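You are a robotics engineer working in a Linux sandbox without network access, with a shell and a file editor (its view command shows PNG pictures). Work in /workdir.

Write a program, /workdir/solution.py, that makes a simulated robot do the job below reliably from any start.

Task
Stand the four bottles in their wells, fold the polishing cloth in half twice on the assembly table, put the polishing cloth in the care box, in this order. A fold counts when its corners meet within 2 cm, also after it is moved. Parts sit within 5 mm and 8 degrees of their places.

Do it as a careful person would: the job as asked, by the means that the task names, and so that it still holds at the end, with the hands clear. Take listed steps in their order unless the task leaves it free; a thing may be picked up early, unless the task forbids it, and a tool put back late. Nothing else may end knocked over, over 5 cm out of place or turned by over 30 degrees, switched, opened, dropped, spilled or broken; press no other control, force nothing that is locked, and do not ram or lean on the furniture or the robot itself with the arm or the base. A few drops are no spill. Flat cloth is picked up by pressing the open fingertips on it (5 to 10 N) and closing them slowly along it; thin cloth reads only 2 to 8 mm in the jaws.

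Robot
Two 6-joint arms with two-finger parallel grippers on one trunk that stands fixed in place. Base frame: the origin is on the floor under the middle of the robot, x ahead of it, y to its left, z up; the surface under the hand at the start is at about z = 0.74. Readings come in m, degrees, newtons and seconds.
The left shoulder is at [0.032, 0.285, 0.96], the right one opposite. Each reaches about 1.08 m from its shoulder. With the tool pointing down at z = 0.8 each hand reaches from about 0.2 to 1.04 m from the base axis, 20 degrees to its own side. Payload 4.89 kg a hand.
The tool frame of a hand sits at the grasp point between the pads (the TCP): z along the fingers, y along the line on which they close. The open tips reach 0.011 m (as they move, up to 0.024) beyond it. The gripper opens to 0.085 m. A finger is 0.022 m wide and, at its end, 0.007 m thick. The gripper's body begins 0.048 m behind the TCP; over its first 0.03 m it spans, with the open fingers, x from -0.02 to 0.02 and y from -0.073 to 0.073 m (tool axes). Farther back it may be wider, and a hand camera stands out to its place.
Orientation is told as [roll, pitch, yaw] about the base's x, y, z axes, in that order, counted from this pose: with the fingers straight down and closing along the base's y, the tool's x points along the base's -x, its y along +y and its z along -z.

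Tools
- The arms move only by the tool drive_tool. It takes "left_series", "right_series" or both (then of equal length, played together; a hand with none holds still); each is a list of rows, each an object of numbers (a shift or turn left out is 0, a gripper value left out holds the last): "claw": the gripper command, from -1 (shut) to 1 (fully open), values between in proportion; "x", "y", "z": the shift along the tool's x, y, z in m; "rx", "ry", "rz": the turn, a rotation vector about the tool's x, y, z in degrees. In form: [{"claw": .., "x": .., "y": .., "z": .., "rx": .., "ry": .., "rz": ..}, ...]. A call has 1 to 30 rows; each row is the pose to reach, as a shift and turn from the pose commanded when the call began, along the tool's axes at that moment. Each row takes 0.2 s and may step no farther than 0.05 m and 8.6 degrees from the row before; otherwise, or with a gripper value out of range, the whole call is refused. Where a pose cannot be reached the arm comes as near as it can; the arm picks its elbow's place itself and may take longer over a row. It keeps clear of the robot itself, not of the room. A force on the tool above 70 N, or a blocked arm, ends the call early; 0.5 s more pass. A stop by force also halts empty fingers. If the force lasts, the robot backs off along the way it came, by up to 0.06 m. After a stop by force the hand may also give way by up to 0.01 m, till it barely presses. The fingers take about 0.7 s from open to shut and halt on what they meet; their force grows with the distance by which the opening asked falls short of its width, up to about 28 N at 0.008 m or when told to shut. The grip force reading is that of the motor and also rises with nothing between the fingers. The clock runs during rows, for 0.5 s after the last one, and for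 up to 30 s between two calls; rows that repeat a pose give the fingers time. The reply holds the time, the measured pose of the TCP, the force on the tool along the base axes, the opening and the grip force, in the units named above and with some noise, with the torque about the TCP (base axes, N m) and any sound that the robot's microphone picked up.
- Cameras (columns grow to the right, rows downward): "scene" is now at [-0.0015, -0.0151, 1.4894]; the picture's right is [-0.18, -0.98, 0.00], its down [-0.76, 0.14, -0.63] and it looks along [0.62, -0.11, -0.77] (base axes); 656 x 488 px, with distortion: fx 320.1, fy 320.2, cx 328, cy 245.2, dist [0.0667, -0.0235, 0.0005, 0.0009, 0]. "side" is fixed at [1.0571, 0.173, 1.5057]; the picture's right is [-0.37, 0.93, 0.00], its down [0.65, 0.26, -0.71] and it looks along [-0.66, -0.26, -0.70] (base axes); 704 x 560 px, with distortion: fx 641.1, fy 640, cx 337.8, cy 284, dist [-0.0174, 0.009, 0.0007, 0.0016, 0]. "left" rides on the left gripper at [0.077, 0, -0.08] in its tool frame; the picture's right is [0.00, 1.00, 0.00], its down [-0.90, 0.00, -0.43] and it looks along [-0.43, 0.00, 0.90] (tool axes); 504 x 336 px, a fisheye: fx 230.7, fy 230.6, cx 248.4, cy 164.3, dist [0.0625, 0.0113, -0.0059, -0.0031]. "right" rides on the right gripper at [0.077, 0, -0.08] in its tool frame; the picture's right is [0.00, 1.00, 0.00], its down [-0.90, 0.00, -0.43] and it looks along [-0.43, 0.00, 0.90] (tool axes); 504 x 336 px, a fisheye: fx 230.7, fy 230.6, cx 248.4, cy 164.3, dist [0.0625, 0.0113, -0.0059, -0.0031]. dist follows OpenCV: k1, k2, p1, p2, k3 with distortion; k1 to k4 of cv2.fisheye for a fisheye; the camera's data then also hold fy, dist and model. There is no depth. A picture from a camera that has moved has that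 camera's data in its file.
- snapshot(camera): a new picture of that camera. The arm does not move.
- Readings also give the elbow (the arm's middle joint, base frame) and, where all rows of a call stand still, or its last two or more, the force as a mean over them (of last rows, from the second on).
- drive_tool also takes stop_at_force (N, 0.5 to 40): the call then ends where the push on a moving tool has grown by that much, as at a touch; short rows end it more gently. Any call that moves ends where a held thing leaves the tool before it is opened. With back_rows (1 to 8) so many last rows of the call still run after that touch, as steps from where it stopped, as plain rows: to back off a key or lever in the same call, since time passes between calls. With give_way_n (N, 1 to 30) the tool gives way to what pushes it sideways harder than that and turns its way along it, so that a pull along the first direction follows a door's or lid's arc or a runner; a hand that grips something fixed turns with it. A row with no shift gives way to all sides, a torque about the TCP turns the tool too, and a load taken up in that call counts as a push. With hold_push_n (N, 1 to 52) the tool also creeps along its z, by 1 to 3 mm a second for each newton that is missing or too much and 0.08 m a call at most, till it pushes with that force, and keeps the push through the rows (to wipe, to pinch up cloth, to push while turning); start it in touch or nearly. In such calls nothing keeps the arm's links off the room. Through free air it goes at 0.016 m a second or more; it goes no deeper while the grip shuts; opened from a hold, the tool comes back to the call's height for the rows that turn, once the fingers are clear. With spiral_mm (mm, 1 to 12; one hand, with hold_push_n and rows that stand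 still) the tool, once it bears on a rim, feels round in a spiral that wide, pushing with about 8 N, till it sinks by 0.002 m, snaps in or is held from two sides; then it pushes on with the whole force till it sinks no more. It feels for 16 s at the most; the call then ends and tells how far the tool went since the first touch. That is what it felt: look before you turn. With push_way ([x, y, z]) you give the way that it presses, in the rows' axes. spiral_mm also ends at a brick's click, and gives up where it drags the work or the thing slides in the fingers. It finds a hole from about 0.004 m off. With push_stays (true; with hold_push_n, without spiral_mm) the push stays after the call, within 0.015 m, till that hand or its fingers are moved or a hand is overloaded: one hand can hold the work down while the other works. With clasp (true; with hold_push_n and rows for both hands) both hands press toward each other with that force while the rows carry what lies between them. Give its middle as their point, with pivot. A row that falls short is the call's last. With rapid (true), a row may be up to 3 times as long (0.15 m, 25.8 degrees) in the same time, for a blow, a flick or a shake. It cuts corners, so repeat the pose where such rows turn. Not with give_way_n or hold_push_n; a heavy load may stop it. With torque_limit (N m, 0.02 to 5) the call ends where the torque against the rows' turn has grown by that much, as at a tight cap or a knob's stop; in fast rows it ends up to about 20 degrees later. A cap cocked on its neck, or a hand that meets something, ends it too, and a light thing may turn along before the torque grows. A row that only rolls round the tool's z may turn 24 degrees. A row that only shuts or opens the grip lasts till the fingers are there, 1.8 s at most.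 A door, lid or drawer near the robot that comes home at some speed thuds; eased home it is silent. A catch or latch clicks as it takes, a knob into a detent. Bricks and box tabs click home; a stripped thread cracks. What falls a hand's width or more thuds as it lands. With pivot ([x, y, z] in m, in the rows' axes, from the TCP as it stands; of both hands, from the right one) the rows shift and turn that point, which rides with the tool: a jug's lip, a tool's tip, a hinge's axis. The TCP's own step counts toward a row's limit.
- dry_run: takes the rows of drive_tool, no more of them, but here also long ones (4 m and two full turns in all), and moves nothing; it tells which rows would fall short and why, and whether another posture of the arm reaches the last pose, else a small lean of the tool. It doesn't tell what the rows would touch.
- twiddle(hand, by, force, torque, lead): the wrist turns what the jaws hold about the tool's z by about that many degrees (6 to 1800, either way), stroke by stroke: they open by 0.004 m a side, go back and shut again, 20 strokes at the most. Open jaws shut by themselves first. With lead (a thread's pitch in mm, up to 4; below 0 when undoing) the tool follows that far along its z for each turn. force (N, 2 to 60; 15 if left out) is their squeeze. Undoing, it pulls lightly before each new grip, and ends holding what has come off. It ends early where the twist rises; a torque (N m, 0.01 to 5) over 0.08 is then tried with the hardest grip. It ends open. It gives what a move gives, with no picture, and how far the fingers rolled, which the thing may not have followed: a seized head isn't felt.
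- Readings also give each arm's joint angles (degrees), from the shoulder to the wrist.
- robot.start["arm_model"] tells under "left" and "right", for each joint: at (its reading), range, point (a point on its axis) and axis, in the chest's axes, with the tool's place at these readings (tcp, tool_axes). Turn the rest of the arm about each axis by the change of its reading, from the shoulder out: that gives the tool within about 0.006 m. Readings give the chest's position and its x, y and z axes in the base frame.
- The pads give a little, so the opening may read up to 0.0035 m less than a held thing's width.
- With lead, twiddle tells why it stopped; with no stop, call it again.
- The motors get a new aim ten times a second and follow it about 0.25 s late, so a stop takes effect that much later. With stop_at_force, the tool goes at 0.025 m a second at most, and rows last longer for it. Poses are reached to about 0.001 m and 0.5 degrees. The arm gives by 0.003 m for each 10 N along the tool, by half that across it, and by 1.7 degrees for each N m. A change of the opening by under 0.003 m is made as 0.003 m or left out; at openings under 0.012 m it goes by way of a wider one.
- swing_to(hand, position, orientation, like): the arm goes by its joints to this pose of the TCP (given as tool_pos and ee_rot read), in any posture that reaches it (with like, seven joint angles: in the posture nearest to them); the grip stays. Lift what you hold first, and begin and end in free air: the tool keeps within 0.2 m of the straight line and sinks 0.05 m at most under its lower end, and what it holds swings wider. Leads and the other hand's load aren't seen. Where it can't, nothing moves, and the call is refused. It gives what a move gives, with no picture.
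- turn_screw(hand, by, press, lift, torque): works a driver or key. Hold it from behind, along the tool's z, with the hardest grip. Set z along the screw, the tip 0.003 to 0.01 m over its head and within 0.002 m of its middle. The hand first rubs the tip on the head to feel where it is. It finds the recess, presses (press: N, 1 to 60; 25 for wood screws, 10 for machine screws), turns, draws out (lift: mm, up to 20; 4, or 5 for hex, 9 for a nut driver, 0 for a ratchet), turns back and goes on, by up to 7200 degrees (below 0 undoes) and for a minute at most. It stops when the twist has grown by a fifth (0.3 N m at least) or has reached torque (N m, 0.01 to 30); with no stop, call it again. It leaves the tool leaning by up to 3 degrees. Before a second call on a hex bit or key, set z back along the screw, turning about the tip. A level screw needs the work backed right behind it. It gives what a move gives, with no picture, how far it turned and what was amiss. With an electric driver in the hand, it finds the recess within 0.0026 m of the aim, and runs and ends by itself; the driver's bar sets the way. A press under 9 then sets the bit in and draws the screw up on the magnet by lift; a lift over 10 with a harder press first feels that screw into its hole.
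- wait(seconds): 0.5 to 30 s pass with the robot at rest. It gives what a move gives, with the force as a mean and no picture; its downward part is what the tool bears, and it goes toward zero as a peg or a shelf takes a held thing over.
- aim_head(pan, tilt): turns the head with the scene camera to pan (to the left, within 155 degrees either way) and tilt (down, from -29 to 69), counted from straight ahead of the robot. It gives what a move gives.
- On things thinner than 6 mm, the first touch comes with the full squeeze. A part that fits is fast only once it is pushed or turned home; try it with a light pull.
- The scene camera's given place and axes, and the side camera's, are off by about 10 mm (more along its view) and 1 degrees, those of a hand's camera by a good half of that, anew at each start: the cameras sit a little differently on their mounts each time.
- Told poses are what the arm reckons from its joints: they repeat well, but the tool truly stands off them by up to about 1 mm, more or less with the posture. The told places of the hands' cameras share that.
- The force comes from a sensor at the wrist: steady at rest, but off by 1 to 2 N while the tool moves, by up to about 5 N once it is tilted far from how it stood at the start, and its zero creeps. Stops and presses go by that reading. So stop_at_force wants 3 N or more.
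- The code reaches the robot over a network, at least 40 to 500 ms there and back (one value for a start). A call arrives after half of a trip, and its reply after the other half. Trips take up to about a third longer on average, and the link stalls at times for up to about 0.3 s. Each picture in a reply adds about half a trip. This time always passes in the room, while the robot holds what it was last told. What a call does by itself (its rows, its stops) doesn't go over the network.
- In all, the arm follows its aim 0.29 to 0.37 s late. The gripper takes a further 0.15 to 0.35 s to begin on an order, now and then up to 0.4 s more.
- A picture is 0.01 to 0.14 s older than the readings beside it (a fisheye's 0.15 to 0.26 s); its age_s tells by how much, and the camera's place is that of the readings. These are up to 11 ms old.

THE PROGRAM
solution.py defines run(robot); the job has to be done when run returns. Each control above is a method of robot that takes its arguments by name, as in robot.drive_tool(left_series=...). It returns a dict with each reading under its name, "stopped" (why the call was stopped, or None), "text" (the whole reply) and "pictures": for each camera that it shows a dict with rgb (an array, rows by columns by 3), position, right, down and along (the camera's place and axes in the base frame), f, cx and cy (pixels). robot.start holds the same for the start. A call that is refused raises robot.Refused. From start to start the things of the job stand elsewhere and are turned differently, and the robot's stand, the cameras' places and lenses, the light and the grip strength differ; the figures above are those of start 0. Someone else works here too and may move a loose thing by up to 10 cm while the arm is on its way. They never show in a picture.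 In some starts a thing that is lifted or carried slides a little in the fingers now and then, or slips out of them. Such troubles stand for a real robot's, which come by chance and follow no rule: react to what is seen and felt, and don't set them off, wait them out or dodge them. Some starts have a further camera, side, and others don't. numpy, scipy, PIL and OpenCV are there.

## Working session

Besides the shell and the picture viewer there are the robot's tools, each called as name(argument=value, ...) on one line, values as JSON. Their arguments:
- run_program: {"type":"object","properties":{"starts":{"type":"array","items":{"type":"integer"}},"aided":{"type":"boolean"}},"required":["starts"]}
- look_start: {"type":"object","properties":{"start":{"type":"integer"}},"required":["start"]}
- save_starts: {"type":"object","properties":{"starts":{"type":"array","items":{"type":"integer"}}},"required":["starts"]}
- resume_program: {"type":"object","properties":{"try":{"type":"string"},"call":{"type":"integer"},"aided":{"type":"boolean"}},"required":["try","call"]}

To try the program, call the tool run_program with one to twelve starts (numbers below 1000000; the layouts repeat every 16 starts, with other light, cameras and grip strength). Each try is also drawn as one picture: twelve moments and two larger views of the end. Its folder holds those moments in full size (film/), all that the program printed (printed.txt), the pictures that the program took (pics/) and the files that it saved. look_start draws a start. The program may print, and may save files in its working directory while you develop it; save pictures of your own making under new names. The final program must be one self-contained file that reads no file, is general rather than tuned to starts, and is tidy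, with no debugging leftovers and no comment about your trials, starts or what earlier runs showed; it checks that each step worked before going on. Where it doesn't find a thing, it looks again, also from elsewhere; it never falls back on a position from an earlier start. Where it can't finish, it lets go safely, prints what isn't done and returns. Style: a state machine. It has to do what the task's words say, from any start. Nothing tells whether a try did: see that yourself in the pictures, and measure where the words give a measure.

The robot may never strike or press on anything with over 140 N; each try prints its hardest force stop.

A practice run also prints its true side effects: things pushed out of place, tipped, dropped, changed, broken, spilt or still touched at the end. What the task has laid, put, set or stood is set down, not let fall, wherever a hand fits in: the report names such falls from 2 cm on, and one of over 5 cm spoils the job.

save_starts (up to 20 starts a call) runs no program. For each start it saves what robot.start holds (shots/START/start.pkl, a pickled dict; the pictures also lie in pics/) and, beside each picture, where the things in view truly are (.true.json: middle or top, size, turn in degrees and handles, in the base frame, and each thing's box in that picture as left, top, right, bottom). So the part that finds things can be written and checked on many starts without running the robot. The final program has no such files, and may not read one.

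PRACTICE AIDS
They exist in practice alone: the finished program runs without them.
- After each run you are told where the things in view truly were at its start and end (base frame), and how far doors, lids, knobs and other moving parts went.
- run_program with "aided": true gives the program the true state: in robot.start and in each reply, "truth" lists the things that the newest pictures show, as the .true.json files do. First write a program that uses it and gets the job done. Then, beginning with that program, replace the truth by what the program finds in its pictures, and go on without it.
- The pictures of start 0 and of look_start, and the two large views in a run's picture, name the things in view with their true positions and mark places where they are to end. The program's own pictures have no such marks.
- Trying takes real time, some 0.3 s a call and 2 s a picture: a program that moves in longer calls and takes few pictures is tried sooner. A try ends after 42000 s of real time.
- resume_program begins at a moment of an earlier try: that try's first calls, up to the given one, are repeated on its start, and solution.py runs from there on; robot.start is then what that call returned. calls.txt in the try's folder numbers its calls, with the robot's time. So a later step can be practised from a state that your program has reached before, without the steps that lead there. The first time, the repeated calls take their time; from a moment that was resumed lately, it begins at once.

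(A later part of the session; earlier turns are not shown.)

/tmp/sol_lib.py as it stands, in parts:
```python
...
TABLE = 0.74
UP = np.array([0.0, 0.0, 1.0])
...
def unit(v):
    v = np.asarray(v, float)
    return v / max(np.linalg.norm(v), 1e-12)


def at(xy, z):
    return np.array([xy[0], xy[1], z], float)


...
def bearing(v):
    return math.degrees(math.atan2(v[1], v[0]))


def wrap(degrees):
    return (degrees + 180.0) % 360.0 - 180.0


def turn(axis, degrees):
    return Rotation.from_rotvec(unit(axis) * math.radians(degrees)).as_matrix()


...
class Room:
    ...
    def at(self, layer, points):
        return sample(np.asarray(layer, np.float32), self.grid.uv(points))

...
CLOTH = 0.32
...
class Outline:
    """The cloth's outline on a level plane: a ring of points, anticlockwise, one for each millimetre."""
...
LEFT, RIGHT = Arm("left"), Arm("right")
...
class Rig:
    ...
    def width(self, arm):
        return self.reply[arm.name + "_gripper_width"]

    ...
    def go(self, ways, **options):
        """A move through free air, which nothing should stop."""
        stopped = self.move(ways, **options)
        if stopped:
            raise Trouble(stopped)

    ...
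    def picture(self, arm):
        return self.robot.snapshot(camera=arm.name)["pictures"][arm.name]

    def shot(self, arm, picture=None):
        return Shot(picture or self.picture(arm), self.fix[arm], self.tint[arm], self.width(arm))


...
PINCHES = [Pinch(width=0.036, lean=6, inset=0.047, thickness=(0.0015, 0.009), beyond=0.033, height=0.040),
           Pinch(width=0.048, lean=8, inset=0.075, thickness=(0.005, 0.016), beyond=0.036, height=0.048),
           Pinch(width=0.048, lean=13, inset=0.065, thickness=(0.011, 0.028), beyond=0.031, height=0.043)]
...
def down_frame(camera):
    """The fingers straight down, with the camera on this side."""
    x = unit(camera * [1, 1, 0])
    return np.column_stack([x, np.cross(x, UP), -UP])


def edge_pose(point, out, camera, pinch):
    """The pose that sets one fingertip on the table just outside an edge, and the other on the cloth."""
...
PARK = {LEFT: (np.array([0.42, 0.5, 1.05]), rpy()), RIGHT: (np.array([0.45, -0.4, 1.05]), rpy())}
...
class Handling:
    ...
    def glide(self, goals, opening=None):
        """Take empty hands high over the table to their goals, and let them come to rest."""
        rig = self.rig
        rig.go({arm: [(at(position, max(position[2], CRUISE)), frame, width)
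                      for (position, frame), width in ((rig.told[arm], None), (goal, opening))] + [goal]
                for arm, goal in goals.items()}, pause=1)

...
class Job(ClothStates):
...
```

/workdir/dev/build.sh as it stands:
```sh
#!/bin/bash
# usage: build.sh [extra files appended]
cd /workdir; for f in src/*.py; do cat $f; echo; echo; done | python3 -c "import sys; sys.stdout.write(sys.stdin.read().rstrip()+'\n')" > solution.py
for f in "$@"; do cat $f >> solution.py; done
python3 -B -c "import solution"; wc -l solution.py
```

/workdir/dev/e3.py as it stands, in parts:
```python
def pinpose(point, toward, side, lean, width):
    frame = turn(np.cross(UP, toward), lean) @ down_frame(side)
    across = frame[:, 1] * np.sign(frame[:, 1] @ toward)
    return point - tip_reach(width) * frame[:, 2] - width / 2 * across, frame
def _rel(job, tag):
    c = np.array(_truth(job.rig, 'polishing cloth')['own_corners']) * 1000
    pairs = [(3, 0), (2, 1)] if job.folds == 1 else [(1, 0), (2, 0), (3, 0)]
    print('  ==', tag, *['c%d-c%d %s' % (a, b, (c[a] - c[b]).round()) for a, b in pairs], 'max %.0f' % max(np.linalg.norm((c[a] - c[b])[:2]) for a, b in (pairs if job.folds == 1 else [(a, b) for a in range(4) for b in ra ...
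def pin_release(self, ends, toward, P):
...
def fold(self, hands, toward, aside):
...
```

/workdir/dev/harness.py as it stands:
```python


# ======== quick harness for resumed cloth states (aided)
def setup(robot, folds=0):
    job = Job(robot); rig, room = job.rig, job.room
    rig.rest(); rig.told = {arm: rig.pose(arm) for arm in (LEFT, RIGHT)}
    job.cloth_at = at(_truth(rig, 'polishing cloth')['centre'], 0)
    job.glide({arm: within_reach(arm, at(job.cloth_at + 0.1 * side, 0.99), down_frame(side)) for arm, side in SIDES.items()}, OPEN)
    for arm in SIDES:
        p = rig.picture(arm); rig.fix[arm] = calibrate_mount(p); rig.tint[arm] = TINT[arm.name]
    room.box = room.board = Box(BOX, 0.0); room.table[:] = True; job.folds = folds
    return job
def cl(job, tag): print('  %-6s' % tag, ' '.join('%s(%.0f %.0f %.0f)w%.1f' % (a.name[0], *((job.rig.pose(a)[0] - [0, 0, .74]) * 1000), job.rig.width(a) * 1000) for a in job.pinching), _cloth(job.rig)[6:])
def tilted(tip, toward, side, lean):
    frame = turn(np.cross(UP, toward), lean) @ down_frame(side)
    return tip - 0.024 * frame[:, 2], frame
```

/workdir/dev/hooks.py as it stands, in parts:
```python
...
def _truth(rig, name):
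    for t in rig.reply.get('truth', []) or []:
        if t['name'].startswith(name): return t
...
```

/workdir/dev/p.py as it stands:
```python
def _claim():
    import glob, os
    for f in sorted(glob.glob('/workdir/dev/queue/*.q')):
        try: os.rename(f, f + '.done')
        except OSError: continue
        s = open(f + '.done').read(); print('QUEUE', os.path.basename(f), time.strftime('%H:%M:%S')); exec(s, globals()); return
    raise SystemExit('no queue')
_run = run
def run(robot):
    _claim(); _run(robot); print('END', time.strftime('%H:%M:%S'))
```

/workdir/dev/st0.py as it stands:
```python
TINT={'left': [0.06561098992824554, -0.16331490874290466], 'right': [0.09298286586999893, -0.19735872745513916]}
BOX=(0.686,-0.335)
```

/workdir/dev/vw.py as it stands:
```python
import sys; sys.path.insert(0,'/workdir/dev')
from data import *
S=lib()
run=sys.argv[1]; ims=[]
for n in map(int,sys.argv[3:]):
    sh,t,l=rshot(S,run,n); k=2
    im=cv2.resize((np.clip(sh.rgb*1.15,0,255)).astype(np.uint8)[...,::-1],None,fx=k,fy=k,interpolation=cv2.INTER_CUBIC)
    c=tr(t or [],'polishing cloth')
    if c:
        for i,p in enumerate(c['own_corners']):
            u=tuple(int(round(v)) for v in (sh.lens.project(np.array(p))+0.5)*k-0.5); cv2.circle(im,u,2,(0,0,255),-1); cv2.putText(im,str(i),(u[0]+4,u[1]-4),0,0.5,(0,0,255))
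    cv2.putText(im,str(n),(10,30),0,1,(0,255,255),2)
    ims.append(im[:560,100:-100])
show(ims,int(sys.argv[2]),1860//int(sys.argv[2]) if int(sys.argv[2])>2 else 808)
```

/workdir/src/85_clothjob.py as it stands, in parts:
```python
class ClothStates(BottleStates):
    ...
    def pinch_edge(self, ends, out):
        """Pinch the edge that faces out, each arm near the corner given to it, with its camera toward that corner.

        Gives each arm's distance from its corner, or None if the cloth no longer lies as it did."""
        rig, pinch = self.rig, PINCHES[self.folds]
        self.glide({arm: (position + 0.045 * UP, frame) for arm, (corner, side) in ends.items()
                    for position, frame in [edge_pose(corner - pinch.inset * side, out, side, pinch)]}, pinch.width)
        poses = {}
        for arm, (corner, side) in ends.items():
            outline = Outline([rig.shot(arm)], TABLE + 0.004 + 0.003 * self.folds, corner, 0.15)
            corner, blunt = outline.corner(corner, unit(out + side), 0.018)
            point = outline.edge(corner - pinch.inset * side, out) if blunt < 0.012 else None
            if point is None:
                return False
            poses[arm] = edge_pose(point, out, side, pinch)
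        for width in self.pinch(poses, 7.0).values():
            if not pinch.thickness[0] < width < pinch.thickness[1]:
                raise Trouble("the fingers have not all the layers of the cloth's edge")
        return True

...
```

```bash
cd /workdir && sed -i 's/if blunt < 0.012 else None/if blunt < 0.018 else None/' src/85_clothjob.py && cat >> dev/e3.py <<'EOF'
def stow2(self):
    rig, box, pinch = self.rig, self.room.box, PINCHES[2]; P = PAR[2]
    vars(pinch).update(P.get('pinch', {}))
    self.glide({LEFT: PARK[LEFT]})
    near_right, _, far_left, near_left = self.corners
    ahead = unit(far_left - near_left); left = np.cross(UP, ahead)
    _rel(self, 'before')
    assert self.pinch_edge({RIGHT: (near_left, -ahead)}, left)
    cl(self, 'pinch'); start = rig.told[RIGHT][0]; w = rig.width(RIGHT)
    rig.go({RIGHT: [(at(start - x * left, TABLE + z), down_frame(-ahead)) for x, z in ((0.02, 0.09), (0.07, 0.16), (0.07, 0.27))]}); cl(self, 'hang'); rig.picture(RIGHT)
    side, toward = -box.axes[:, 0], -box.axes[:, 1]
    base = box.floor + (CLOTH / 4 - pinch.inset) * side
    for part in P['path']:
        rig.go({RIGHT: [pinpose(base - x * toward + z * UP, toward, side, lean, w) for x, z, lean in part]}, step=0.03); cl(self, 'path')
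    x, z, _ = P['path'][-1][-1]
    rig.picture(RIGHT)
    pin_release(self, {RIGHT: (base - x * toward + z * UP, side)}, toward, P)
    _rel(self, 'stow'); rig.picture(RIGHT)
    self.cloth_at = box.floor * [1, 1, 0]
Job.stow_cloth = stow2
F4 = dict(pinch=dict(inset=0.075, width=0.054), path=[[(-0.085, 0.24, 0), (-0.085, 0.155, 0)], [(-0.06, 0.118, 0), (-0.02, 0.075, 0)], [(0.02, 0.042, 4), (0.033, 0.024, 8)]], lean=8, open=0.068, steps=9)
F5 = dict(F4, path=[[(-0.135, 0.24, 0), (-0.135, 0.15, 0)], [(-0.08, 0.125, 0), (-0.02, 0.085, 0)], [(0.02, 0.05, 4), (0.033, 0.024, 8)]])
EOF
echo "FOLDS=2; PAR=[F1, F2, F4]" > dev/queue/e6a.q
echo "FOLDS=2; PAR=[F1, F2, F5]" > dev/queue/e6b.q
dev/build.sh dev/hooks.py dev/harness.py dev/st0.py dev/e3.py dev/p.py
```

```text
2162 solution.py
```

resume_program(try="023_start0", call=131, aided=true)

```text
start 0: the program ran to its end; ended at 247 s after 22 calls; force stops 0; side effects: none; picture: runs/028_start0/film.png
truly, at the start (base frame, m): sealer bottle middle [0.554, -0.173, 0.806], turned 78.0 degrees; cleaner bottle middle [0.687, -0.127, 0.814], turned -17.0 degrees; polish bottle middle [0.613, -0.171, 0.799], turned -77.0 degrees; filler bottle middle [0.471, -0.179, 0.793], turned 16.0 degrees; polishing cloth middle [0.538, 0.115, 0.765], its own corners [[0.608, 0.18, 0.744], [0.549, 0.093, 0.742], [0.456, 0.205, 0.744], [0.628, 0.05, 0.751]], 20% lying open; assembly table top [0.76, -0.14, 0.74], turned -90.0 degrees; care box top [0.534, -0.335, 0.756], turned -90.0 degrees; care box middle [0.57, -0.335, 0.774], turned -90.0 degrees; care kit board middle [0.57, -0.28, 0.746], turned -90.0 degrees
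truly, at the end (base frame, m): sealer bottle middle [0.687, -0.253, 0.81], turned 118.0 degrees; cleaner bottle middle [0.687, -0.312, 0.818], turned -6.0 degrees; polish bottle middle [0.687, -0.371, 0.803], turned -87.0 degrees; filler bottle middle [0.687, -0.421, 0.797], turned 26.0 degrees; polishing cloth middle [0.535, -0.328, 0.77], its own corners [[0.472, -0.404, 0.759], [0.459, -0.406, 0.784], [0.469, -0.42, 0.768], [0.48, -0.411, 0.763]], 27% lying open; assembly table top [0.76, -0.14, 0.74], turned -90.0 degrees; care box top [0.534, -0.335, 0.756], turned -90.0 degrees; care kit board middle [0.57, -0.28, 0.746], turned -90.0 degrees; care box middle [0.57, -0.335, 0.774], turned -90.0 degrees
QUEUE e6a.q 11:53:21
  start   (445 -41 3) (443 -35 29) (444 -48 14) (448 -41 9) open 0.27 top 0.781
  == before c1-c0 [-2.  6. 26.] c2-c0 [-1. -7. 11.] c3-c0 [3. 0. 6.] max 13
  pinch  r(524 94 30)w18.4 (451 -29 3) (449 -21 30) (450 -35 14) (454 -28 9) open 0.25 top 0.781
  hang   r(520 25 270)w16.3 (467 27 109) (450 -11 142) (461 -3 119) (470 7 116) open 0.11 top 1.017
  path   r(529 -412 194)w16.7 (479 -405 32) (460 -441 64) (472 -431 40) (482 -422 39) open 0.11 top 0.941
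  path   r(529 -346 115)w16.7 (476 -408 19) (459 -413 41) (467 -426 28) (483 -416 23) open 0.17 top 0.861
  path   r(528 -296 64)w16.3 (473 -403 19) (460 -406 44) (470 -421 27) (481 -410 23) open 0.23 top 0.813
    F [ 0.2 -0.3  0.3]
  open   r(529 -271 61)w68.4 (472 -404 19) (459 -406 44) (469 -420 28) (480 -411 23) open 0.27 top 0.789
  up      (472 -404 19) (459 -406 44) (469 -420 28) (480 -411 23) open 0.27 top 0.789
  == stow c1-c0 [-13.  -2.  25.] c2-c0 [ -3. -16.   9.] c3-c0 [ 8. -7.  4.] max 22
END 12:00:09
```

resume_program(try="023_start0", call=131, aided=true)

```text
start 0: the program ran to its end; ended at 248 s after 22 calls; force stops 0; side effects: none; picture: runs/029_start0/film.png
truly, at the start (base frame, m): sealer bottle middle [0.554, -0.173, 0.806], turned 78.0 degrees; cleaner bottle middle [0.687, -0.127, 0.814], turned -17.0 degrees; polish bottle middle [0.613, -0.171, 0.799], turned -77.0 degrees; filler bottle middle [0.471, -0.179, 0.793], turned 16.0 degrees; polishing cloth middle [0.538, 0.115, 0.765], its own corners [[0.608, 0.18, 0.744], [0.549, 0.093, 0.742], [0.456, 0.205, 0.744], [0.628, 0.05, 0.751]], 20% lying open; assembly table top [0.76, -0.14, 0.74], turned -90.0 degrees; care box top [0.534, -0.335, 0.756], turned -90.0 degrees; care box middle [0.57, -0.335, 0.774], turned -90.0 degrees; care kit board middle [0.57, -0.28, 0.746], turned -90.0 degrees
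truly, at the end (base frame, m): sealer bottle middle [0.687, -0.253, 0.81], turned 118.0 degrees; cleaner bottle middle [0.687, -0.312, 0.818], turned -6.0 degrees; polish bottle middle [0.687, -0.371, 0.803], turned -87.0 degrees; filler bottle middle [0.687, -0.421, 0.797], turned 26.0 degrees; polishing cloth middle [0.535, -0.331, 0.769], its own corners [[0.462, -0.404, 0.759], [0.454, -0.404, 0.781], [0.464, -0.42, 0.768], [0.476, -0.415, 0.763]], 27% lying open; assembly table top [0.76, -0.14, 0.74], turned -90.0 degrees; care box top [0.534, -0.335, 0.756], turned -90.0 degrees; care kit board middle [0.57, -0.28, 0.746], turned -90.0 degrees; care box middle [0.57, -0.335, 0.774], turned -90.0 degrees
QUEUE e6b.q 12:01:16
  start   (445 -41 3) (443 -35 29) (444 -48 14) (448 -41 9) open 0.27 top 0.781
  == before c1-c0 [-2.  6. 26.] c2-c0 [-1. -7. 11.] c3-c0 [3. 0. 6.] max 13
  pinch  r(523 95 30)w18.8 (449 -27 3) (447 -20 30) (448 -34 14) (452 -27 9) open 0.25 top 0.781
  hang   r(519 26 270)w17.7 (470 31 107) (453 -6 137) (464 3 114) (474 12 114) open 0.12 top 1.016
  path   r(528 -461 189)w17.7 (492 -453 28) (464 -493 55) (474 -482 33) (490 -471 31) open 0.12 top 0.935
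  path   r(528 -346 124)w17.7 (463 -414 19) (453 -419 37) (462 -432 27) (476 -426 23) open 0.19 top 0.871
  path   r(529 -296 64)w17.7 (462 -404 19) (455 -404 41) (464 -420 28) (477 -415 23) open 0.23 top 0.811
    F [ 0.   0.  -0.1]
  open   r(528 -271 61)w68.4 (462 -404 19) (454 -404 41) (464 -420 28) (476 -415 23) open 0.27 top 0.789
  up      (462 -404 19) (454 -404 41) (464 -420 28) (476 -415 23) open 0.27 top 0.789
  == stow c1-c0 [-8.  0. 22.] c2-c0 [  2. -16.   9.] c3-c0 [ 14. -11.   4.] max 25
END 12:07:23
```

```bash
cd /workdir && python3 dev/vw.py 028_start0 2 5 6 7 8
```

```text
(no output)
```

View /workdir/view/m.png

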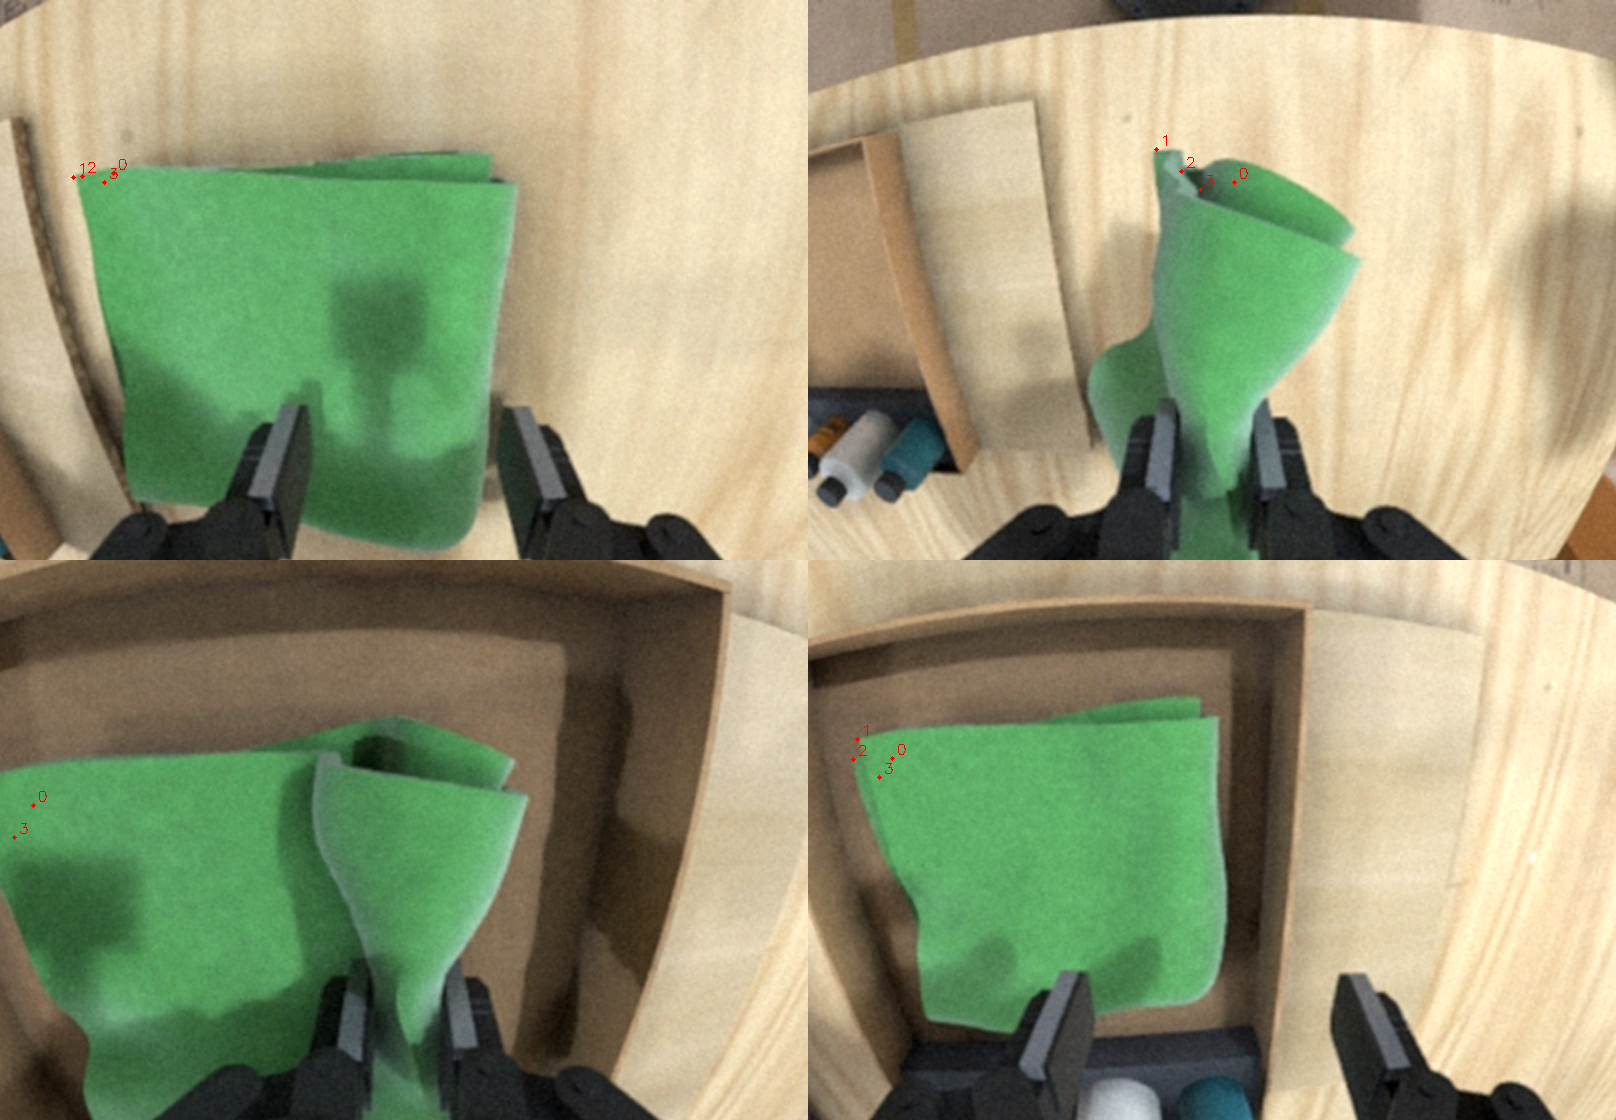

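```bash
cd /workdir && cat >> dev/e3.py <<'EOF'
def stow3(self):
    rig, box, pinch = self.rig, self.room.box, PINCHES[2]; P = PAR[2]
    vars(pinch).update(P.get('pinch', {}))
    self.glide({LEFT: PARK[LEFT]})
    i, j = P['edge']; corner = self.corners[i]; side = unit(corner - self.corners[j]); out = np.cross(UP, side)
    out *= np.sign(out @ (corner - self.corners.mean(0)))
    _rel(self, 'before')
    assert self.pinch_edge({RIGHT: (corner, side)}, out)
    cl(self, 'pinch'); start = rig.told[RIGHT][0]; w = rig.width(RIGHT)
    rig.go({RIGHT: [(at(start - x * out, TABLE + z), down_frame(side)) for x, z in ((0.02, 0.09), (0.07, 0.16), (0.07, 0.27))]}); cl(self, 'hang'); rig.picture(RIGHT)
    rot = turn(UP, wrap(box.yaw + P['faces'] - bearing(out))); side, toward = rot @ side, -rot @ out
    base = box.floor + (CLOTH / 4 - pinch.inset) * side
    for part in P['path']:
        rig.go({RIGHT: [pinpose(base - x * toward + z * UP, toward, side, lean, w) for x, z, lean in part]}, step=0.03); cl(self, 'path')
    x, z, _ = P['path'][-1][-1]
    rig.picture(RIGHT)
    pin_release(self, {RIGHT: (base - x * toward + z * UP, side)}, toward, P)
    c = np.array(_truth(rig, 'polishing cloth')['own_corners']) * 1000 @ rot
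    print('  == in old axes', *['c%d-c0 %s' % (a, (c[a] - c[0]).round()) for a in (1, 2, 3)])
    _rel(self, 'stow'); rig.picture(RIGHT)
    self.cloth_at = box.floor * [1, 1, 0]
Job.stow_cloth = stow3
F6 = dict(F4, edge=(1, 2), faces=-90, pinch=dict(inset=0.06, width=0.054))
F7 = dict(F4, edge=(3, 2), faces=90, pinch=dict(inset=0.042, width=0.054))
EOF
echo "FOLDS=2; PAR=[F1, F2, F6]" > dev/queue/e7a.q
echo "FOLDS=2; PAR=[F1, F2, F7]" > dev/queue/e7b.q
dev/build.sh dev/hooks.py dev/harness.py dev/st0.py dev/e3.py dev/p.py
```

```text
2186 solution.py
```

resume_program(try="023_start0", call=131, aided=true)

```text
start 0: the program crashed; ended at 230 s after 13 calls; force stops 0; side effects: care cloth is still touched; picture: runs/030_start0/film.png
truly, at the start (base frame, m): sealer bottle middle [0.554, -0.173, 0.806], turned 78.0 degrees; cleaner bottle middle [0.687, -0.127, 0.814], turned -17.0 degrees; polish bottle middle [0.613, -0.171, 0.799], turned -77.0 degrees; filler bottle middle [0.471, -0.179, 0.793], turned 16.0 degrees; polishing cloth middle [0.538, 0.115, 0.765], its own corners [[0.608, 0.18, 0.744], [0.549, 0.093, 0.742], [0.456, 0.205, 0.744], [0.628, 0.05, 0.751]], 20% lying open; assembly table top [0.76, -0.14, 0.74], turned -90.0 degrees; care box top [0.534, -0.335, 0.756], turned -90.0 degrees; care box middle [0.57, -0.335, 0.774], turned -90.0 degrees; care kit board middle [0.57, -0.28, 0.746], turned -90.0 degrees
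truly, at the end (base frame, m): sealer bottle middle [0.687, -0.253, 0.81], turned 118.0 degrees; cleaner bottle middle [0.687, -0.312, 0.818], turned -6.0 degrees; polish bottle middle [0.687, -0.371, 0.803], turned -87.0 degrees; filler bottle middle [0.687, -0.421, 0.797], turned 26.0 degrees; polishing cloth middle [0.535, 0.029, 0.754], its own corners [[0.462, -0.048, 0.743], [0.467, -0.042, 0.769], [0.467, -0.054, 0.754], [0.465, -0.047, 0.749]], 25% lying open; assembly table top [0.76, -0.14, 0.74], turned -90.0 degrees; care box top [0.534, -0.335, 0.756], turned -90.0 degrees; care kit board middle [0.57, -0.28, 0.746], turned -90.0 degrees; setting grid middle [0.58, -0.04, 0.436], turned -90.0 degrees; care box middle [0.57, -0.335, 0.774], turned -90.0 degrees; tile kit board middle [0.58, -0.04, 0.429], turned -90.0 degrees; blue tile middle [0.475, 0.15, 0.444], turned -93.0 degrees; blue tile middle [0.475, 0.23, 0.444], turned -177.0 degrees; blue tile middle [0.475, -0.23, 0.444], turned -92.0 degrees
QUEUE e7a.q 12:09:26
  start   (445 -41 3) (443 -35 29) (444 -48 14) (448 -41 9) open 0.27 top 0.781
  == before c1-c0 [-2.  6. 26.] c2-c0 [-1. -7. 11.] c3-c0 [3. 0. 6.] max 13
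Traceback (most recent call last):
  File "solution.py", line 2186, in run
    _claim(); _run(robot); print('END', time.strftime('%H:%M:%S'))
              ~~~~^^^^^^^
  File "solution.py", line 2130, in run
    job.inspect_cloth(); cl(job, 'start'); (job.first_fold, job.second_fold, job.stow_cloth)[k]()
                                           ~~~~~~~~~~~~~~~~~~~~~~~~~~~~~~~~~~~~~~~~~~~~~~~~~~~~^^
  File "solution.py", line 2160, in stow3
    assert self.pinch_edge({RIGHT: (corner, side)}, out)
           ~~~~~~~~~~~~~~~^^^^^^^^^^^^^^^^^^^^^^^^^^^^^^
  File "solution.py", line 1855, in pinch_edge
    raise Trouble("the fingers have not all the layers of the cloth's edge")
<run_path>.Trouble: the fingers have not all the layers of the cloth's edge
```

resume_program(try="023_start0", call=131, aided=true)

```text
start 0: the program ran to its end; ended at 247 s after 22 calls; force stops 0; side effects: none; picture: runs/031_start0/film.png
truly, at the start (base frame, m): sealer bottle middle [0.554, -0.173, 0.806], turned 78.0 degrees; cleaner bottle middle [0.687, -0.127, 0.814], turned -17.0 degrees; polish bottle middle [0.613, -0.171, 0.799], turned -77.0 degrees; filler bottle middle [0.471, -0.179, 0.793], turned 16.0 degrees; polishing cloth middle [0.538, 0.115, 0.765], its own corners [[0.608, 0.18, 0.744], [0.549, 0.093, 0.742], [0.456, 0.205, 0.744], [0.628, 0.05, 0.751]], 20% lying open; assembly table top [0.76, -0.14, 0.74], turned -90.0 degrees; care box top [0.534, -0.335, 0.756], turned -90.0 degrees; care box middle [0.57, -0.335, 0.774], turned -90.0 degrees; care kit board middle [0.57, -0.28, 0.746], turned -90.0 degrees
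truly, at the end (base frame, m): sealer bottle middle [0.687, -0.253, 0.81], turned 118.0 degrees; cleaner bottle middle [0.687, -0.312, 0.818], turned -6.0 degrees; polish bottle middle [0.687, -0.371, 0.803], turned -87.0 degrees; filler bottle middle [0.687, -0.421, 0.797], turned 26.0 degrees; polishing cloth middle [0.522, -0.337, 0.771], its own corners [[0.437, -0.375, 0.759], [0.435, -0.399, 0.783], [0.439, -0.41, 0.759], [0.445, -0.395, 0.759]], 27% lying open; assembly table top [0.76, -0.14, 0.74], turned -90.0 degrees; care box top [0.534, -0.335, 0.756], turned -90.0 degrees; care kit board middle [0.57, -0.28, 0.746], turned -90.0 degrees; care box middle [0.57, -0.335, 0.774], turned -90.0 degrees; yellow tile middle [0.475, -0.31, 0.444], turned -178.0 degrees; blue tile middle [0.475, -0.23, 0.444], turned -92.0 degrees
QUEUE e7b.q 12:14:20
  start   (445 -41 3) (443 -35 29) (444 -48 14) (448 -41 9) open 0.27 top 0.781
  == before c1-c0 [-2.  6. 26.] c2-c0 [-1. -7. 11.] c3-c0 [3. 0. 6.] max 13
  pinch  r(493 98 31)w12.3 (440 -20 3) (438 -9 29) (439 -25 14) (443 -19 9) open 0.25 top 0.781
  hang   r(488 28 270)w10.8 (438 61 117) (431 20 143) (441 30 121) (442 41 120) open 0.12 top 1.020
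  path   r(496 -414 194)w10.8 (446 -379 42) (440 -428 67) (448 -424 47) (448 -405 45) open 0.12 top 0.944
  path   r(495 -348 115)w10.8 (440 -373 19) (440 -420 30) (440 -415 19) (446 -395 20) open 0.19 top 0.864
  path   r(496 -299 65)w10.8 (438 -374 19) (437 -399 43) (440 -409 19) (446 -395 19) open 0.23 top 0.814
    F [-0.1  0.  -0.1]
  open   r(496 -271 61)w68.0 (437 -374 19) (435 -398 43) (439 -410 19) (445 -395 19) open 0.27 top 0.792
  up      (437 -375 19) (435 -399 43) (439 -410 19) (445 -395 19) open 0.27 top 0.792
  == in old axes c1-c0 [ -3. -24.  24.] c2-c0 [ -0. -35.   0.] c3-c0 [  7. -20.   0.]
  == stow c1-c0 [ -2. -24.  24.] c2-c0 [  2. -35.   0.] c3-c0 [  8. -20.   0.] max 35
END 12:20:43
```

```bash
cd /workdir && python3 -c "
import cv2,numpy as np
a=cv2.imread('runs/030_start0/film.png');cv2.imwrite('view/m.png',a[600:])"; sed -i "s/F6 = dict(F4, edge=(1, 2), faces=-90, pinch=dict(inset=0.06, width=0.054))/F6 = dict(F4, edge=(1, 2), faces=-90, pinch=dict(inset=0.06, width=0.054, thickness=(0,1)))/" dev/e3.py
```

```text
(no output)
```

View /workdir/view/m.png

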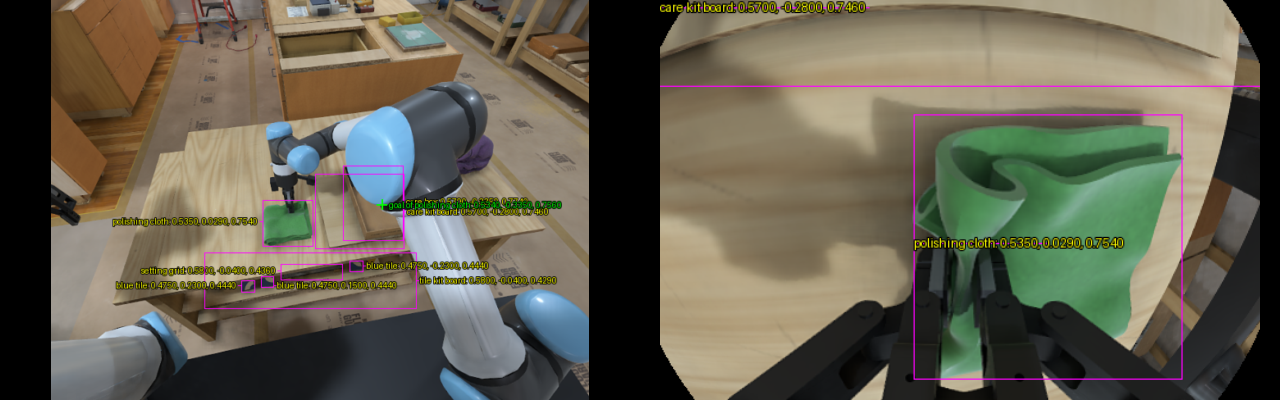

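```bash
cd /workdir && cat >> dev/e3.py <<'EOF'
def stow4(self):
    rig, box, pinch = self.rig, self.room.box, PINCHES[2]; P = PAR[2]
    if 'edge' in P: return stow3(self)
    vars(pinch).update(P.get('pinch', {}))
    self.glide({LEFT: PARK[LEFT]})
    corner = self.corners[2]; out = unit(corner - self.corners[0]); side = np.cross(UP, out)
    _rel(self, 'before')
    position, frame = edge_pose(corner, out, side, pinch)
    self.glide({RIGHT: (position + 0.045 * UP, frame)}, pinch.width)
    ring = Outline([rig.shot(RIGHT)], TABLE + 0.012, corner, 0.15).ring
    tip = ring[np.argmax(ring @ out)]; tip = corner + out * ((tip - corner) @ out)
    print('  tip', corner, tip, self.pinch({RIGHT: edge_pose(tip, out, side, pinch)}, 7.0))
    cl(self, 'pinch'); start = rig.told[RIGHT][0]; w = rig.width(RIGHT); rig.picture(RIGHT)
    rig.go({RIGHT: [(at(start - x * out, TABLE + z), down_frame(side)) for x, z in ((0.02, 0.09), (0.08, 0.19), (0.11, 0.31))]}); cl(self, 'hang'); rig.picture(RIGHT)
    rot = turn(UP, wrap(box.yaw + P['faces'] - bearing(out))); side, toward = rot @ side, -rot @ out
    base = box.floor
    for part in P['path']:
        rig.go({RIGHT: [pinpose(base - x * toward + z * UP, toward, side, lean, w) for x, z, lean in part]}, step=0.03); cl(self, 'path')
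    x, z, _ = P['path'][-1][-1]
    rig.picture(RIGHT)
    pin_release(self, {RIGHT: (base - x * toward + z * UP, side)}, toward, P)
    c = np.array(_truth(rig, 'polishing cloth')['own_corners']) * 1000 @ rot
    print('  == in old axes', *['c%d-c0 %s' % (a, (c[a] - c[0]).round()) for a in (1, 2, 3)])
    _rel(self, 'stow'); rig.picture(RIGHT)
    self.cloth_at = box.floor * [1, 1, 0]
Job.stow_cloth = stow4
F8 = dict(faces=135, pinch=dict(width=0.06, lean=14), path=[[(-0.12, 0.27, 0), (-0.12, 0.21, 0)], [(-0.09, 0.165, 0), (-0.02, 0.10, 0)], [(0.035, 0.05, 4), (0.055, 0.028, 8)]], lean=8, open=0.068, steps=9)
F9 = dict(F4, edge=(3, 2), faces=90, pinch=dict(inset=0.06, width=0.062, lean=17, thickness=(0, 1)))
EOF
echo "FOLDS=2; PAR=[F1, F2, F8]" > dev/queue/e8a.q
echo "FOLDS=2; PAR=[F1, F2, F9]" > dev/queue/e8b.q
dev/build.sh dev/hooks.py dev/harness.py dev/st0.py dev/e3.py dev/p.py
```

```text
2214 solution.py
```

resume_program(try="023_start0", call=131, aided=true)

```text
start 0: the program ran to its end; ended at 249 s after 23 calls; force stops 0; side effects: none; picture: runs/032_start0/film.png
truly, at the start (base frame, m): sealer bottle middle [0.554, -0.173, 0.806], turned 78.0 degrees; cleaner bottle middle [0.687, -0.127, 0.814], turned -17.0 degrees; polish bottle middle [0.613, -0.171, 0.799], turned -77.0 degrees; filler bottle middle [0.471, -0.179, 0.793], turned 16.0 degrees; polishing cloth middle [0.538, 0.115, 0.765], its own corners [[0.608, 0.18, 0.744], [0.549, 0.093, 0.742], [0.456, 0.205, 0.744], [0.628, 0.05, 0.751]], 20% lying open; assembly table top [0.76, -0.14, 0.74], turned -90.0 degrees; care box top [0.534, -0.335, 0.756], turned -90.0 degrees; care box middle [0.57, -0.335, 0.774], turned -90.0 degrees; care kit board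 middle [0.57, -0.28, 0.746], turned -90.0 degrees
truly, at the end (base frame, m): sealer bottle middle [0.687, -0.253, 0.81], turned 118.0 degrees; cleaner bottle middle [0.687, -0.312, 0.818], turned -6.0 degrees; polish bottle middle [0.687, -0.371, 0.803], turned -87.0 degrees; filler bottle middle [0.687, -0.421, 0.797], turned 26.0 degrees; polishing cloth middle [0.521, -0.332, 0.769], its own corners [[0.588, -0.416, 0.76], [0.587, -0.406, 0.783], [0.612, -0.395, 0.766], [0.604, -0.402, 0.763]], 27% lying open; assembly table top [0.76, -0.14, 0.74], turned -90.0 degrees; care box top [0.534, -0.335, 0.756], turned -90.0 degrees; care kit board middle [0.57, -0.28, 0.746], turned -90.0 degrees; care box middle [0.57, -0.335, 0.774], turned -90.0 degrees
QUEUE e8a.q 12:23:21
  start   (445 -41 3) (443 -35 29) (444 -48 14) (448 -41 9) open 0.27 top 0.781
  == before c1-c0 [-2.  6. 26.] c2-c0 [-1. -7. 11.] c3-c0 [3. 0. 6.] max 13
  tip [0.6098 0.1084 0.    ] [0.6053 0.1044 0.    ] {<<run_path>.Arm object at 0x7eff71236490>: 0.0144}
  pinch  r(592 90 31)w14.4 (460 -27 3) (457 -19 29) (459 -33 14) (463 -26 9) open 0.25 top 0.784
  hang   r(511 17 309)w12.7 (523 42 98) (501 15 122) (520 6 111) (528 18 109) open 0.12 top 1.056
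  path   r(614 -416 249)w11.6 (589 -417 31) (619 -434 61) (630 -413 47) (616 -413 43) open 0.12 top 0.993
  path   r(542 -344 140)w11.6 (588 -416 20) (588 -407 43) (612 -395 26) (604 -402 23) open 0.17 top 0.884
  path   r(492 -294 68)w11.6 (588 -416 20) (587 -406 43) (612 -395 26) (604 -402 23) open 0.25 top 0.812
    F [ 0.  -0.2  0.7]
  open   r(473 -274 65)w68.0 (588 -416 20) (587 -406 43) (612 -395 26) (604 -402 23) open 0.27 top 0.792
  up      (588 -416 20) (587 -406 43) (612 -395 26) (604 -402 23) open 0.27 top 0.792
  == in old axes c1-c0 [10.  0. 23.] c2-c0 [ 20. -25.   6.] c3-c0 [ 13. -17.   3.]
  == stow c1-c0 [-1. 10. 23.] c2-c0 [24. 21.  6.] c3-c0 [16. 14.  3.] max 32
END 12:33:17
```

resume_program(try="023_start0", call=131, aided=true)

```text
start 0: the program ran to its end; ended at 247 s after 22 calls; force stops 0; side effects: none; picture: runs/033_start0/film.png
truly, at the start (base frame, m): sealer bottle middle [0.554, -0.173, 0.806], turned 78.0 degrees; cleaner bottle middle [0.687, -0.127, 0.814], turned -17.0 degrees; polish bottle middle [0.613, -0.171, 0.799], turned -77.0 degrees; filler bottle middle [0.471, -0.179, 0.793], turned 16.0 degrees; polishing cloth middle [0.538, 0.115, 0.765], its own corners [[0.608, 0.18, 0.744], [0.549, 0.093, 0.742], [0.456, 0.205, 0.744], [0.628, 0.05, 0.751]], 20% lying open; assembly table top [0.76, -0.14, 0.74], turned -90.0 degrees; care box top [0.534, -0.335, 0.756], turned -90.0 degrees; care box middle [0.57, -0.335, 0.774], turned -90.0 degrees; care kit board middle [0.57, -0.28, 0.746], turned -90.0 degrees
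truly, at the end (base frame, m): sealer bottle middle [0.687, -0.253, 0.81], turned 118.0 degrees; cleaner bottle middle [0.687, -0.312, 0.818], turned -6.0 degrees; polish bottle middle [0.687, -0.371, 0.803], turned -87.0 degrees; filler bottle middle [0.687, -0.421, 0.797], turned 26.0 degrees; polishing cloth middle [0.531, -0.321, 0.773], its own corners [[0.454, -0.347, 0.759], [0.45, -0.394, 0.77], [0.455, -0.405, 0.759], [0.459, -0.367, 0.759]], 26% lying open; assembly table top [0.76, -0.14, 0.74], turned -90.0 degrees; care box top [0.534, -0.335, 0.756], turned -90.0 degrees; care kit board middle [0.57, -0.28, 0.746], turned -90.0 degrees; care box middle [0.57, -0.335, 0.774], turned -90.0 degrees
QUEUE e8b.q 12:35:35
  start   (445 -41 3) (443 -35 29) (444 -48 14) (448 -41 9) open 0.27 top 0.781
  == before c1-c0 [-2.  6. 26.] c2-c0 [-1. -7. 11.] c3-c0 [3. 0. 6.] max 13
  pinch  r(506 93 30)w18.8 (443 -21 3) (442 -13 29) (442 -28 14) (447 -21 9) open 0.24 top 0.783
  hang   r(502 23 270)w17.3 (448 53 125) (443 -7 151) (450 21 129) (462 38 126) open 0.12 top 1.019
  path   r(514 -411 195)w17.3 (456 -389 50) (456 -449 77) (459 -422 55) (471 -404 51) open 0.13 top 0.944
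  path   r(513 -346 114)w17.3 (457 -351 19) (446 -401 26) (449 -407 19) (463 -372 18) open 0.18 top 0.863
  path   r(513 -297 65)w17.3 (455 -346 20) (451 -394 30) (456 -404 19) (461 -366 19) open 0.21 top 0.815
    F [ 0.2 -0.2  0.6]
  open   r(513 -271 61)w68.4 (454 -347 20) (450 -394 30) (455 -405 19) (459 -367 19) open 0.26 top 0.799
  up      (454 -347 19) (450 -394 30) (455 -405 19) (459 -367 19) open 0.26 top 0.798
  == in old axes c1-c0 [ -7. -47.  11.] c2-c0 [ -2. -58.   0.] c3-c0 [  4. -20.   0.]
  == stow c1-c0 [ -4. -47.  11.] c2-c0 [  1. -58.   0.] c3-c0 [  5. -20.   0.] max 58
END 12:46:29
```

```bash
cd /workdir && python3 -c "import mujoco" 2>&1 | tail -1; cat >> dev/e3.py <<'EOF'
def second_fold(self):
    near_right, _, _, near_left = self.corners
    right = unit(near_right - near_left)
    self.glide({LEFT: PARK[LEFT]})
    return self.fold({RIGHT: (near_right, near_left, np.cross(right, UP))}, right, np.zeros(3))
Job.second_fold = second_fold
def snake(self):
    rig, box, pinch = self.rig, self.room.box, PINCHES[2]; P = PAR[2]
    vars(pinch).update(P.get('pinch', {}))
    self.glide({LEFT: PARK[LEFT]})
    near_right, far_right, _, _ = self.corners
    ahead = unit(far_right - near_right); right = np.cross(ahead, UP)
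    _rel(self, 'before')
    assert self.pinch_edge({RIGHT: (near_right, -ahead)}, right)
    cl(self, 'pinch'); start = rig.told[RIGHT][0]; w = rig.width(RIGHT)
    rig.go({RIGHT: [pinpose(at(start + x * right, TABLE + z), -right, -ahead, lean, w) for x, z, lean in P['lift']]}, step=0.03); cl(self, 'lift'); rig.picture(RIGHT)
    side, toward = -box.axes[:, 0], box.axes[:, 1]
    base = box.floor + (CLOTH / 4 - pinch.inset) * side
    for part in P['path']:
        rig.go({RIGHT: [pinpose(base + y * toward + z * UP, toward, side, lean, w) for y, z, lean in part]}, step=0.03); cl(self, 'path')
        rig.picture(RIGHT)
    y, z, _ = P['path'][-1][-1]
    pin_release(self, {RIGHT: (base + y * toward + z * UP, side)}, toward, P)
    _rel(self, 'stow'); rig.picture(RIGHT)
    self.cloth_at = box.floor * [1, 1, 0]
Job.stow_cloth = snake
def _rel(job, tag):
    c = np.array(_truth(job.rig, 'polishing cloth')['own_corners']) * 1000
    pairs = [(3, 0), (2, 1)] if job.folds == 1 else [(0, 1), (3, 1), (2, 1)]
    print('  ==', tag, *['c%d-c%d %s' % (a, b, (c[a] - c[b]).round()) for a, b in pairs], 'max %.0f' % max(np.linalg.norm((c[a] - c[b])[:2]) for a, b in (pairs if job.folds == 1 else [(a, b) for a in range(4) for b in range(a)])))
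S1 = dict(pinch=dict(inset=0.078, width=0.054, thickness=(0, 1)), lift=[(0.015, 0.045, -13), (0.05, 0.085, -15)],
          path=[[(0.16, 0.075, -15), (0.09, 0.075, -15)], [(0.04, 0.07, -15), (0.0, 0.06, -10)], [(-0.03, 0.042, 0), (-0.036, 0.024, 8)]], lean=8, open=0.058, steps=7)
F2 = dict(F2, pinch=dict(inset=0.06))
EOF
echo "FOLDS=0; PAR=[dict(F1, aside=0.010), F2, S1]" > dev/queue/e9a.q
dev/build.sh dev/hooks.py dev/harness.py dev/st0.py dev/e3.py dev/p.py
```

```text
2247 solution.py
```

resume_program(try="015_start0", call=92, aided=true)

```text
start 0: the program ran to its end; ended at 237 s after 58 calls; force stops 0; side effects: none; picture: runs/034_start0/film.png
truly, at the start (base frame, m): sealer bottle middle [0.554, -0.173, 0.806], turned 78.0 degrees; cleaner bottle middle [0.687, -0.127, 0.814], turned -17.0 degrees; polish bottle middle [0.613, -0.171, 0.799], turned -77.0 degrees; filler bottle middle [0.471, -0.179, 0.793], turned 16.0 degrees; polishing cloth middle [0.538, 0.115, 0.765], its own corners [[0.608, 0.18, 0.744], [0.549, 0.093, 0.742], [0.456, 0.205, 0.744], [0.628, 0.05, 0.751]], 20% lying open; assembly table top [0.76, -0.14, 0.74], turned -90.0 degrees; care box top [0.534, -0.335, 0.756], turned -90.0 degrees; care box middle [0.57, -0.335, 0.774], turned -90.0 degrees; care kit board middle [0.57, -0.28, 0.746], turned -90.0 degrees
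truly, at the end (base frame, m): sealer bottle middle [0.687, -0.253, 0.81], turned 118.0 degrees; cleaner bottle middle [0.687, -0.312, 0.818], turned -6.0 degrees; polish bottle middle [0.687, -0.371, 0.803], turned -87.0 degrees; filler bottle middle [0.687, -0.421, 0.797], turned 26.0 degrees; polishing cloth middle [0.531, -0.336, 0.77], its own corners [[0.45, -0.262, 0.78], [0.448, -0.27, 0.759], [0.456, -0.263, 0.765], [0.459, -0.251, 0.771]], 26% lying open; assembly table top [0.76, -0.14, 0.74], turned -90.0 degrees; care box top [0.534, -0.335, 0.756], turned -90.0 degrees; care box middle [0.57, -0.335, 0.774], turned -90.0 degrees; care kit board middle [0.57, -0.28, 0.746], turned -90.0 degrees; purple t-shirt middle [0.737, -0.708, 0.784], its own corners (two of the hem, then the upper outer ends) [[0.745, -0.802, 0.743], [0.719, -0.698, 0.742], [0.866, -0.789, 0.752], [0.678, -0.777, 0.741]], the middle of its top edge [0.769, -0.598, 0.745], 12% lying open
5 3) (456 266 3) (752 273 21) (763 -30 15) open 0.95 top 0.765
  apex   l(616 226 139)w2.9 r(617 2 140)w4.4 (457 -55 3) (456 266 3) (626 269 131) (633 -29 127) open 0.60 top 0.875
  lowers [array([457., 267.]), array([458., -55.])]
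  down   l(503 231 59)w2.9 r(503 2 60)w4.4 (457 -55 3) (456 266 3) (505 275 52) (518 -30 46) open 0.52 top 0.796
  down   l(494 231 34)w2.9 r(494 2 33)w4.4 (457 -55 3) (458 262 3) (475 269 26) (508 -31 20) open 0.52 top 0.770
    F [ 0.2 -0.8  3.2]    F [0.3 1.2 1.5]
  open   l(471 231 34)w50.3 r(471 2 34)w50.0 (455 -54 3) (460 264 3) (469 276 7) (456 -39 17) open 0.52 top 0.759
  up      (455 -54 3) (460 264 3) (470 277 7) (456 -39 15) open 0.51 top 0.759
  == fold c3-c0 [ 1. 15. 12.] c2-c1 [10. 13.  4.] max 16
  start   (455 -54 3) (460 264 3) (470 277 7) (456 -39 15) open 0.51 top 0.759
  pinch  r(516 -30 27)w7.6 (474 -61 19) (457 249 3) (466 261 8) (463 -44 34) open 0.50 top 0.777
  apex   r(522 100 143)w6.8 (478 69 130) (457 248 3) (466 261 7) (463 107 154) open 0.32 top 0.894
  lowers [array([467., 264.])]
  down   r(524 206 70)w6.8 (479 176 55) (457 248 3) (466 261 7) (465 216 81) open 0.27 top 0.821
  down   r(525 215 44)w6.8 (481 185 28) (457 248 3) (467 261 9) (472 238 58) open 0.26 top 0.801
    F [-0.3  0.9  2.2]
  open   r(526 246 42)w68.8 (467 268 26) (456 248 3) (466 261 8) (469 273 13) open 0.27 top 0.786
  up      (467 268 26) (457 248 3) (466 261 8) (469 273 13) open 0.27 top 0.787
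  == fold c0-c1 [10. 20. 23.] c3-c1 [12. 25. 10.] c2-c1 [ 9. 13.  5.] max 28
  start   (467 268 26) (457 248 3) (466 261 8) (469 273 13) open 0.27 top 0.787
  == before c0-c1 [10. 20. 23.] c3-c1 [12. 25. 10.] c2-c1 [ 9. 13.  5.] max 28
  pinch  r(540 121 31)w11.6 (466 248 30) (455 232 3) (464 245 8) (466 257 13) open 0.24 top 0.787
  lift   r(536 58 107)w10.1 (461 151 24) (450 130 3) (459 144 7) (461 158 11) open 0.19 top 0.859
  path   r(533 -257 113)w10.1 (454 -150 31) (447 -166 15) (455 -154 18) (458 -143 21) open 0.20 top 0.865
  path   r(533 -345 100)w10.1 (448 -238 40) (446 -249 19) (454 -241 24) (457 -228 31) open 0.21 top 0.851
  path   r(533 -374 65)w9.7 (450 -260 41) (448 -269 19) (456 -261 25) (459 -250 31) open 0.23 top 0.815
    F [-0.2  0.7 -0.4]
  open   r(533 -397 64)w58.3 (450 -262 40) (448 -270 19) (456 -263 25) (459 -251 31) open 0.26 top 0.800
  up      (450 -262 40) (448 -270 19) (456 -263 25) (459 -251 31) open 0.26 top 0.800
  == stow c0-c1 [ 2.  8. 21.] c3-c1 [11. 19. 12.] c2-c1 [8. 7. 6.] max 22
END 13:05:18
```

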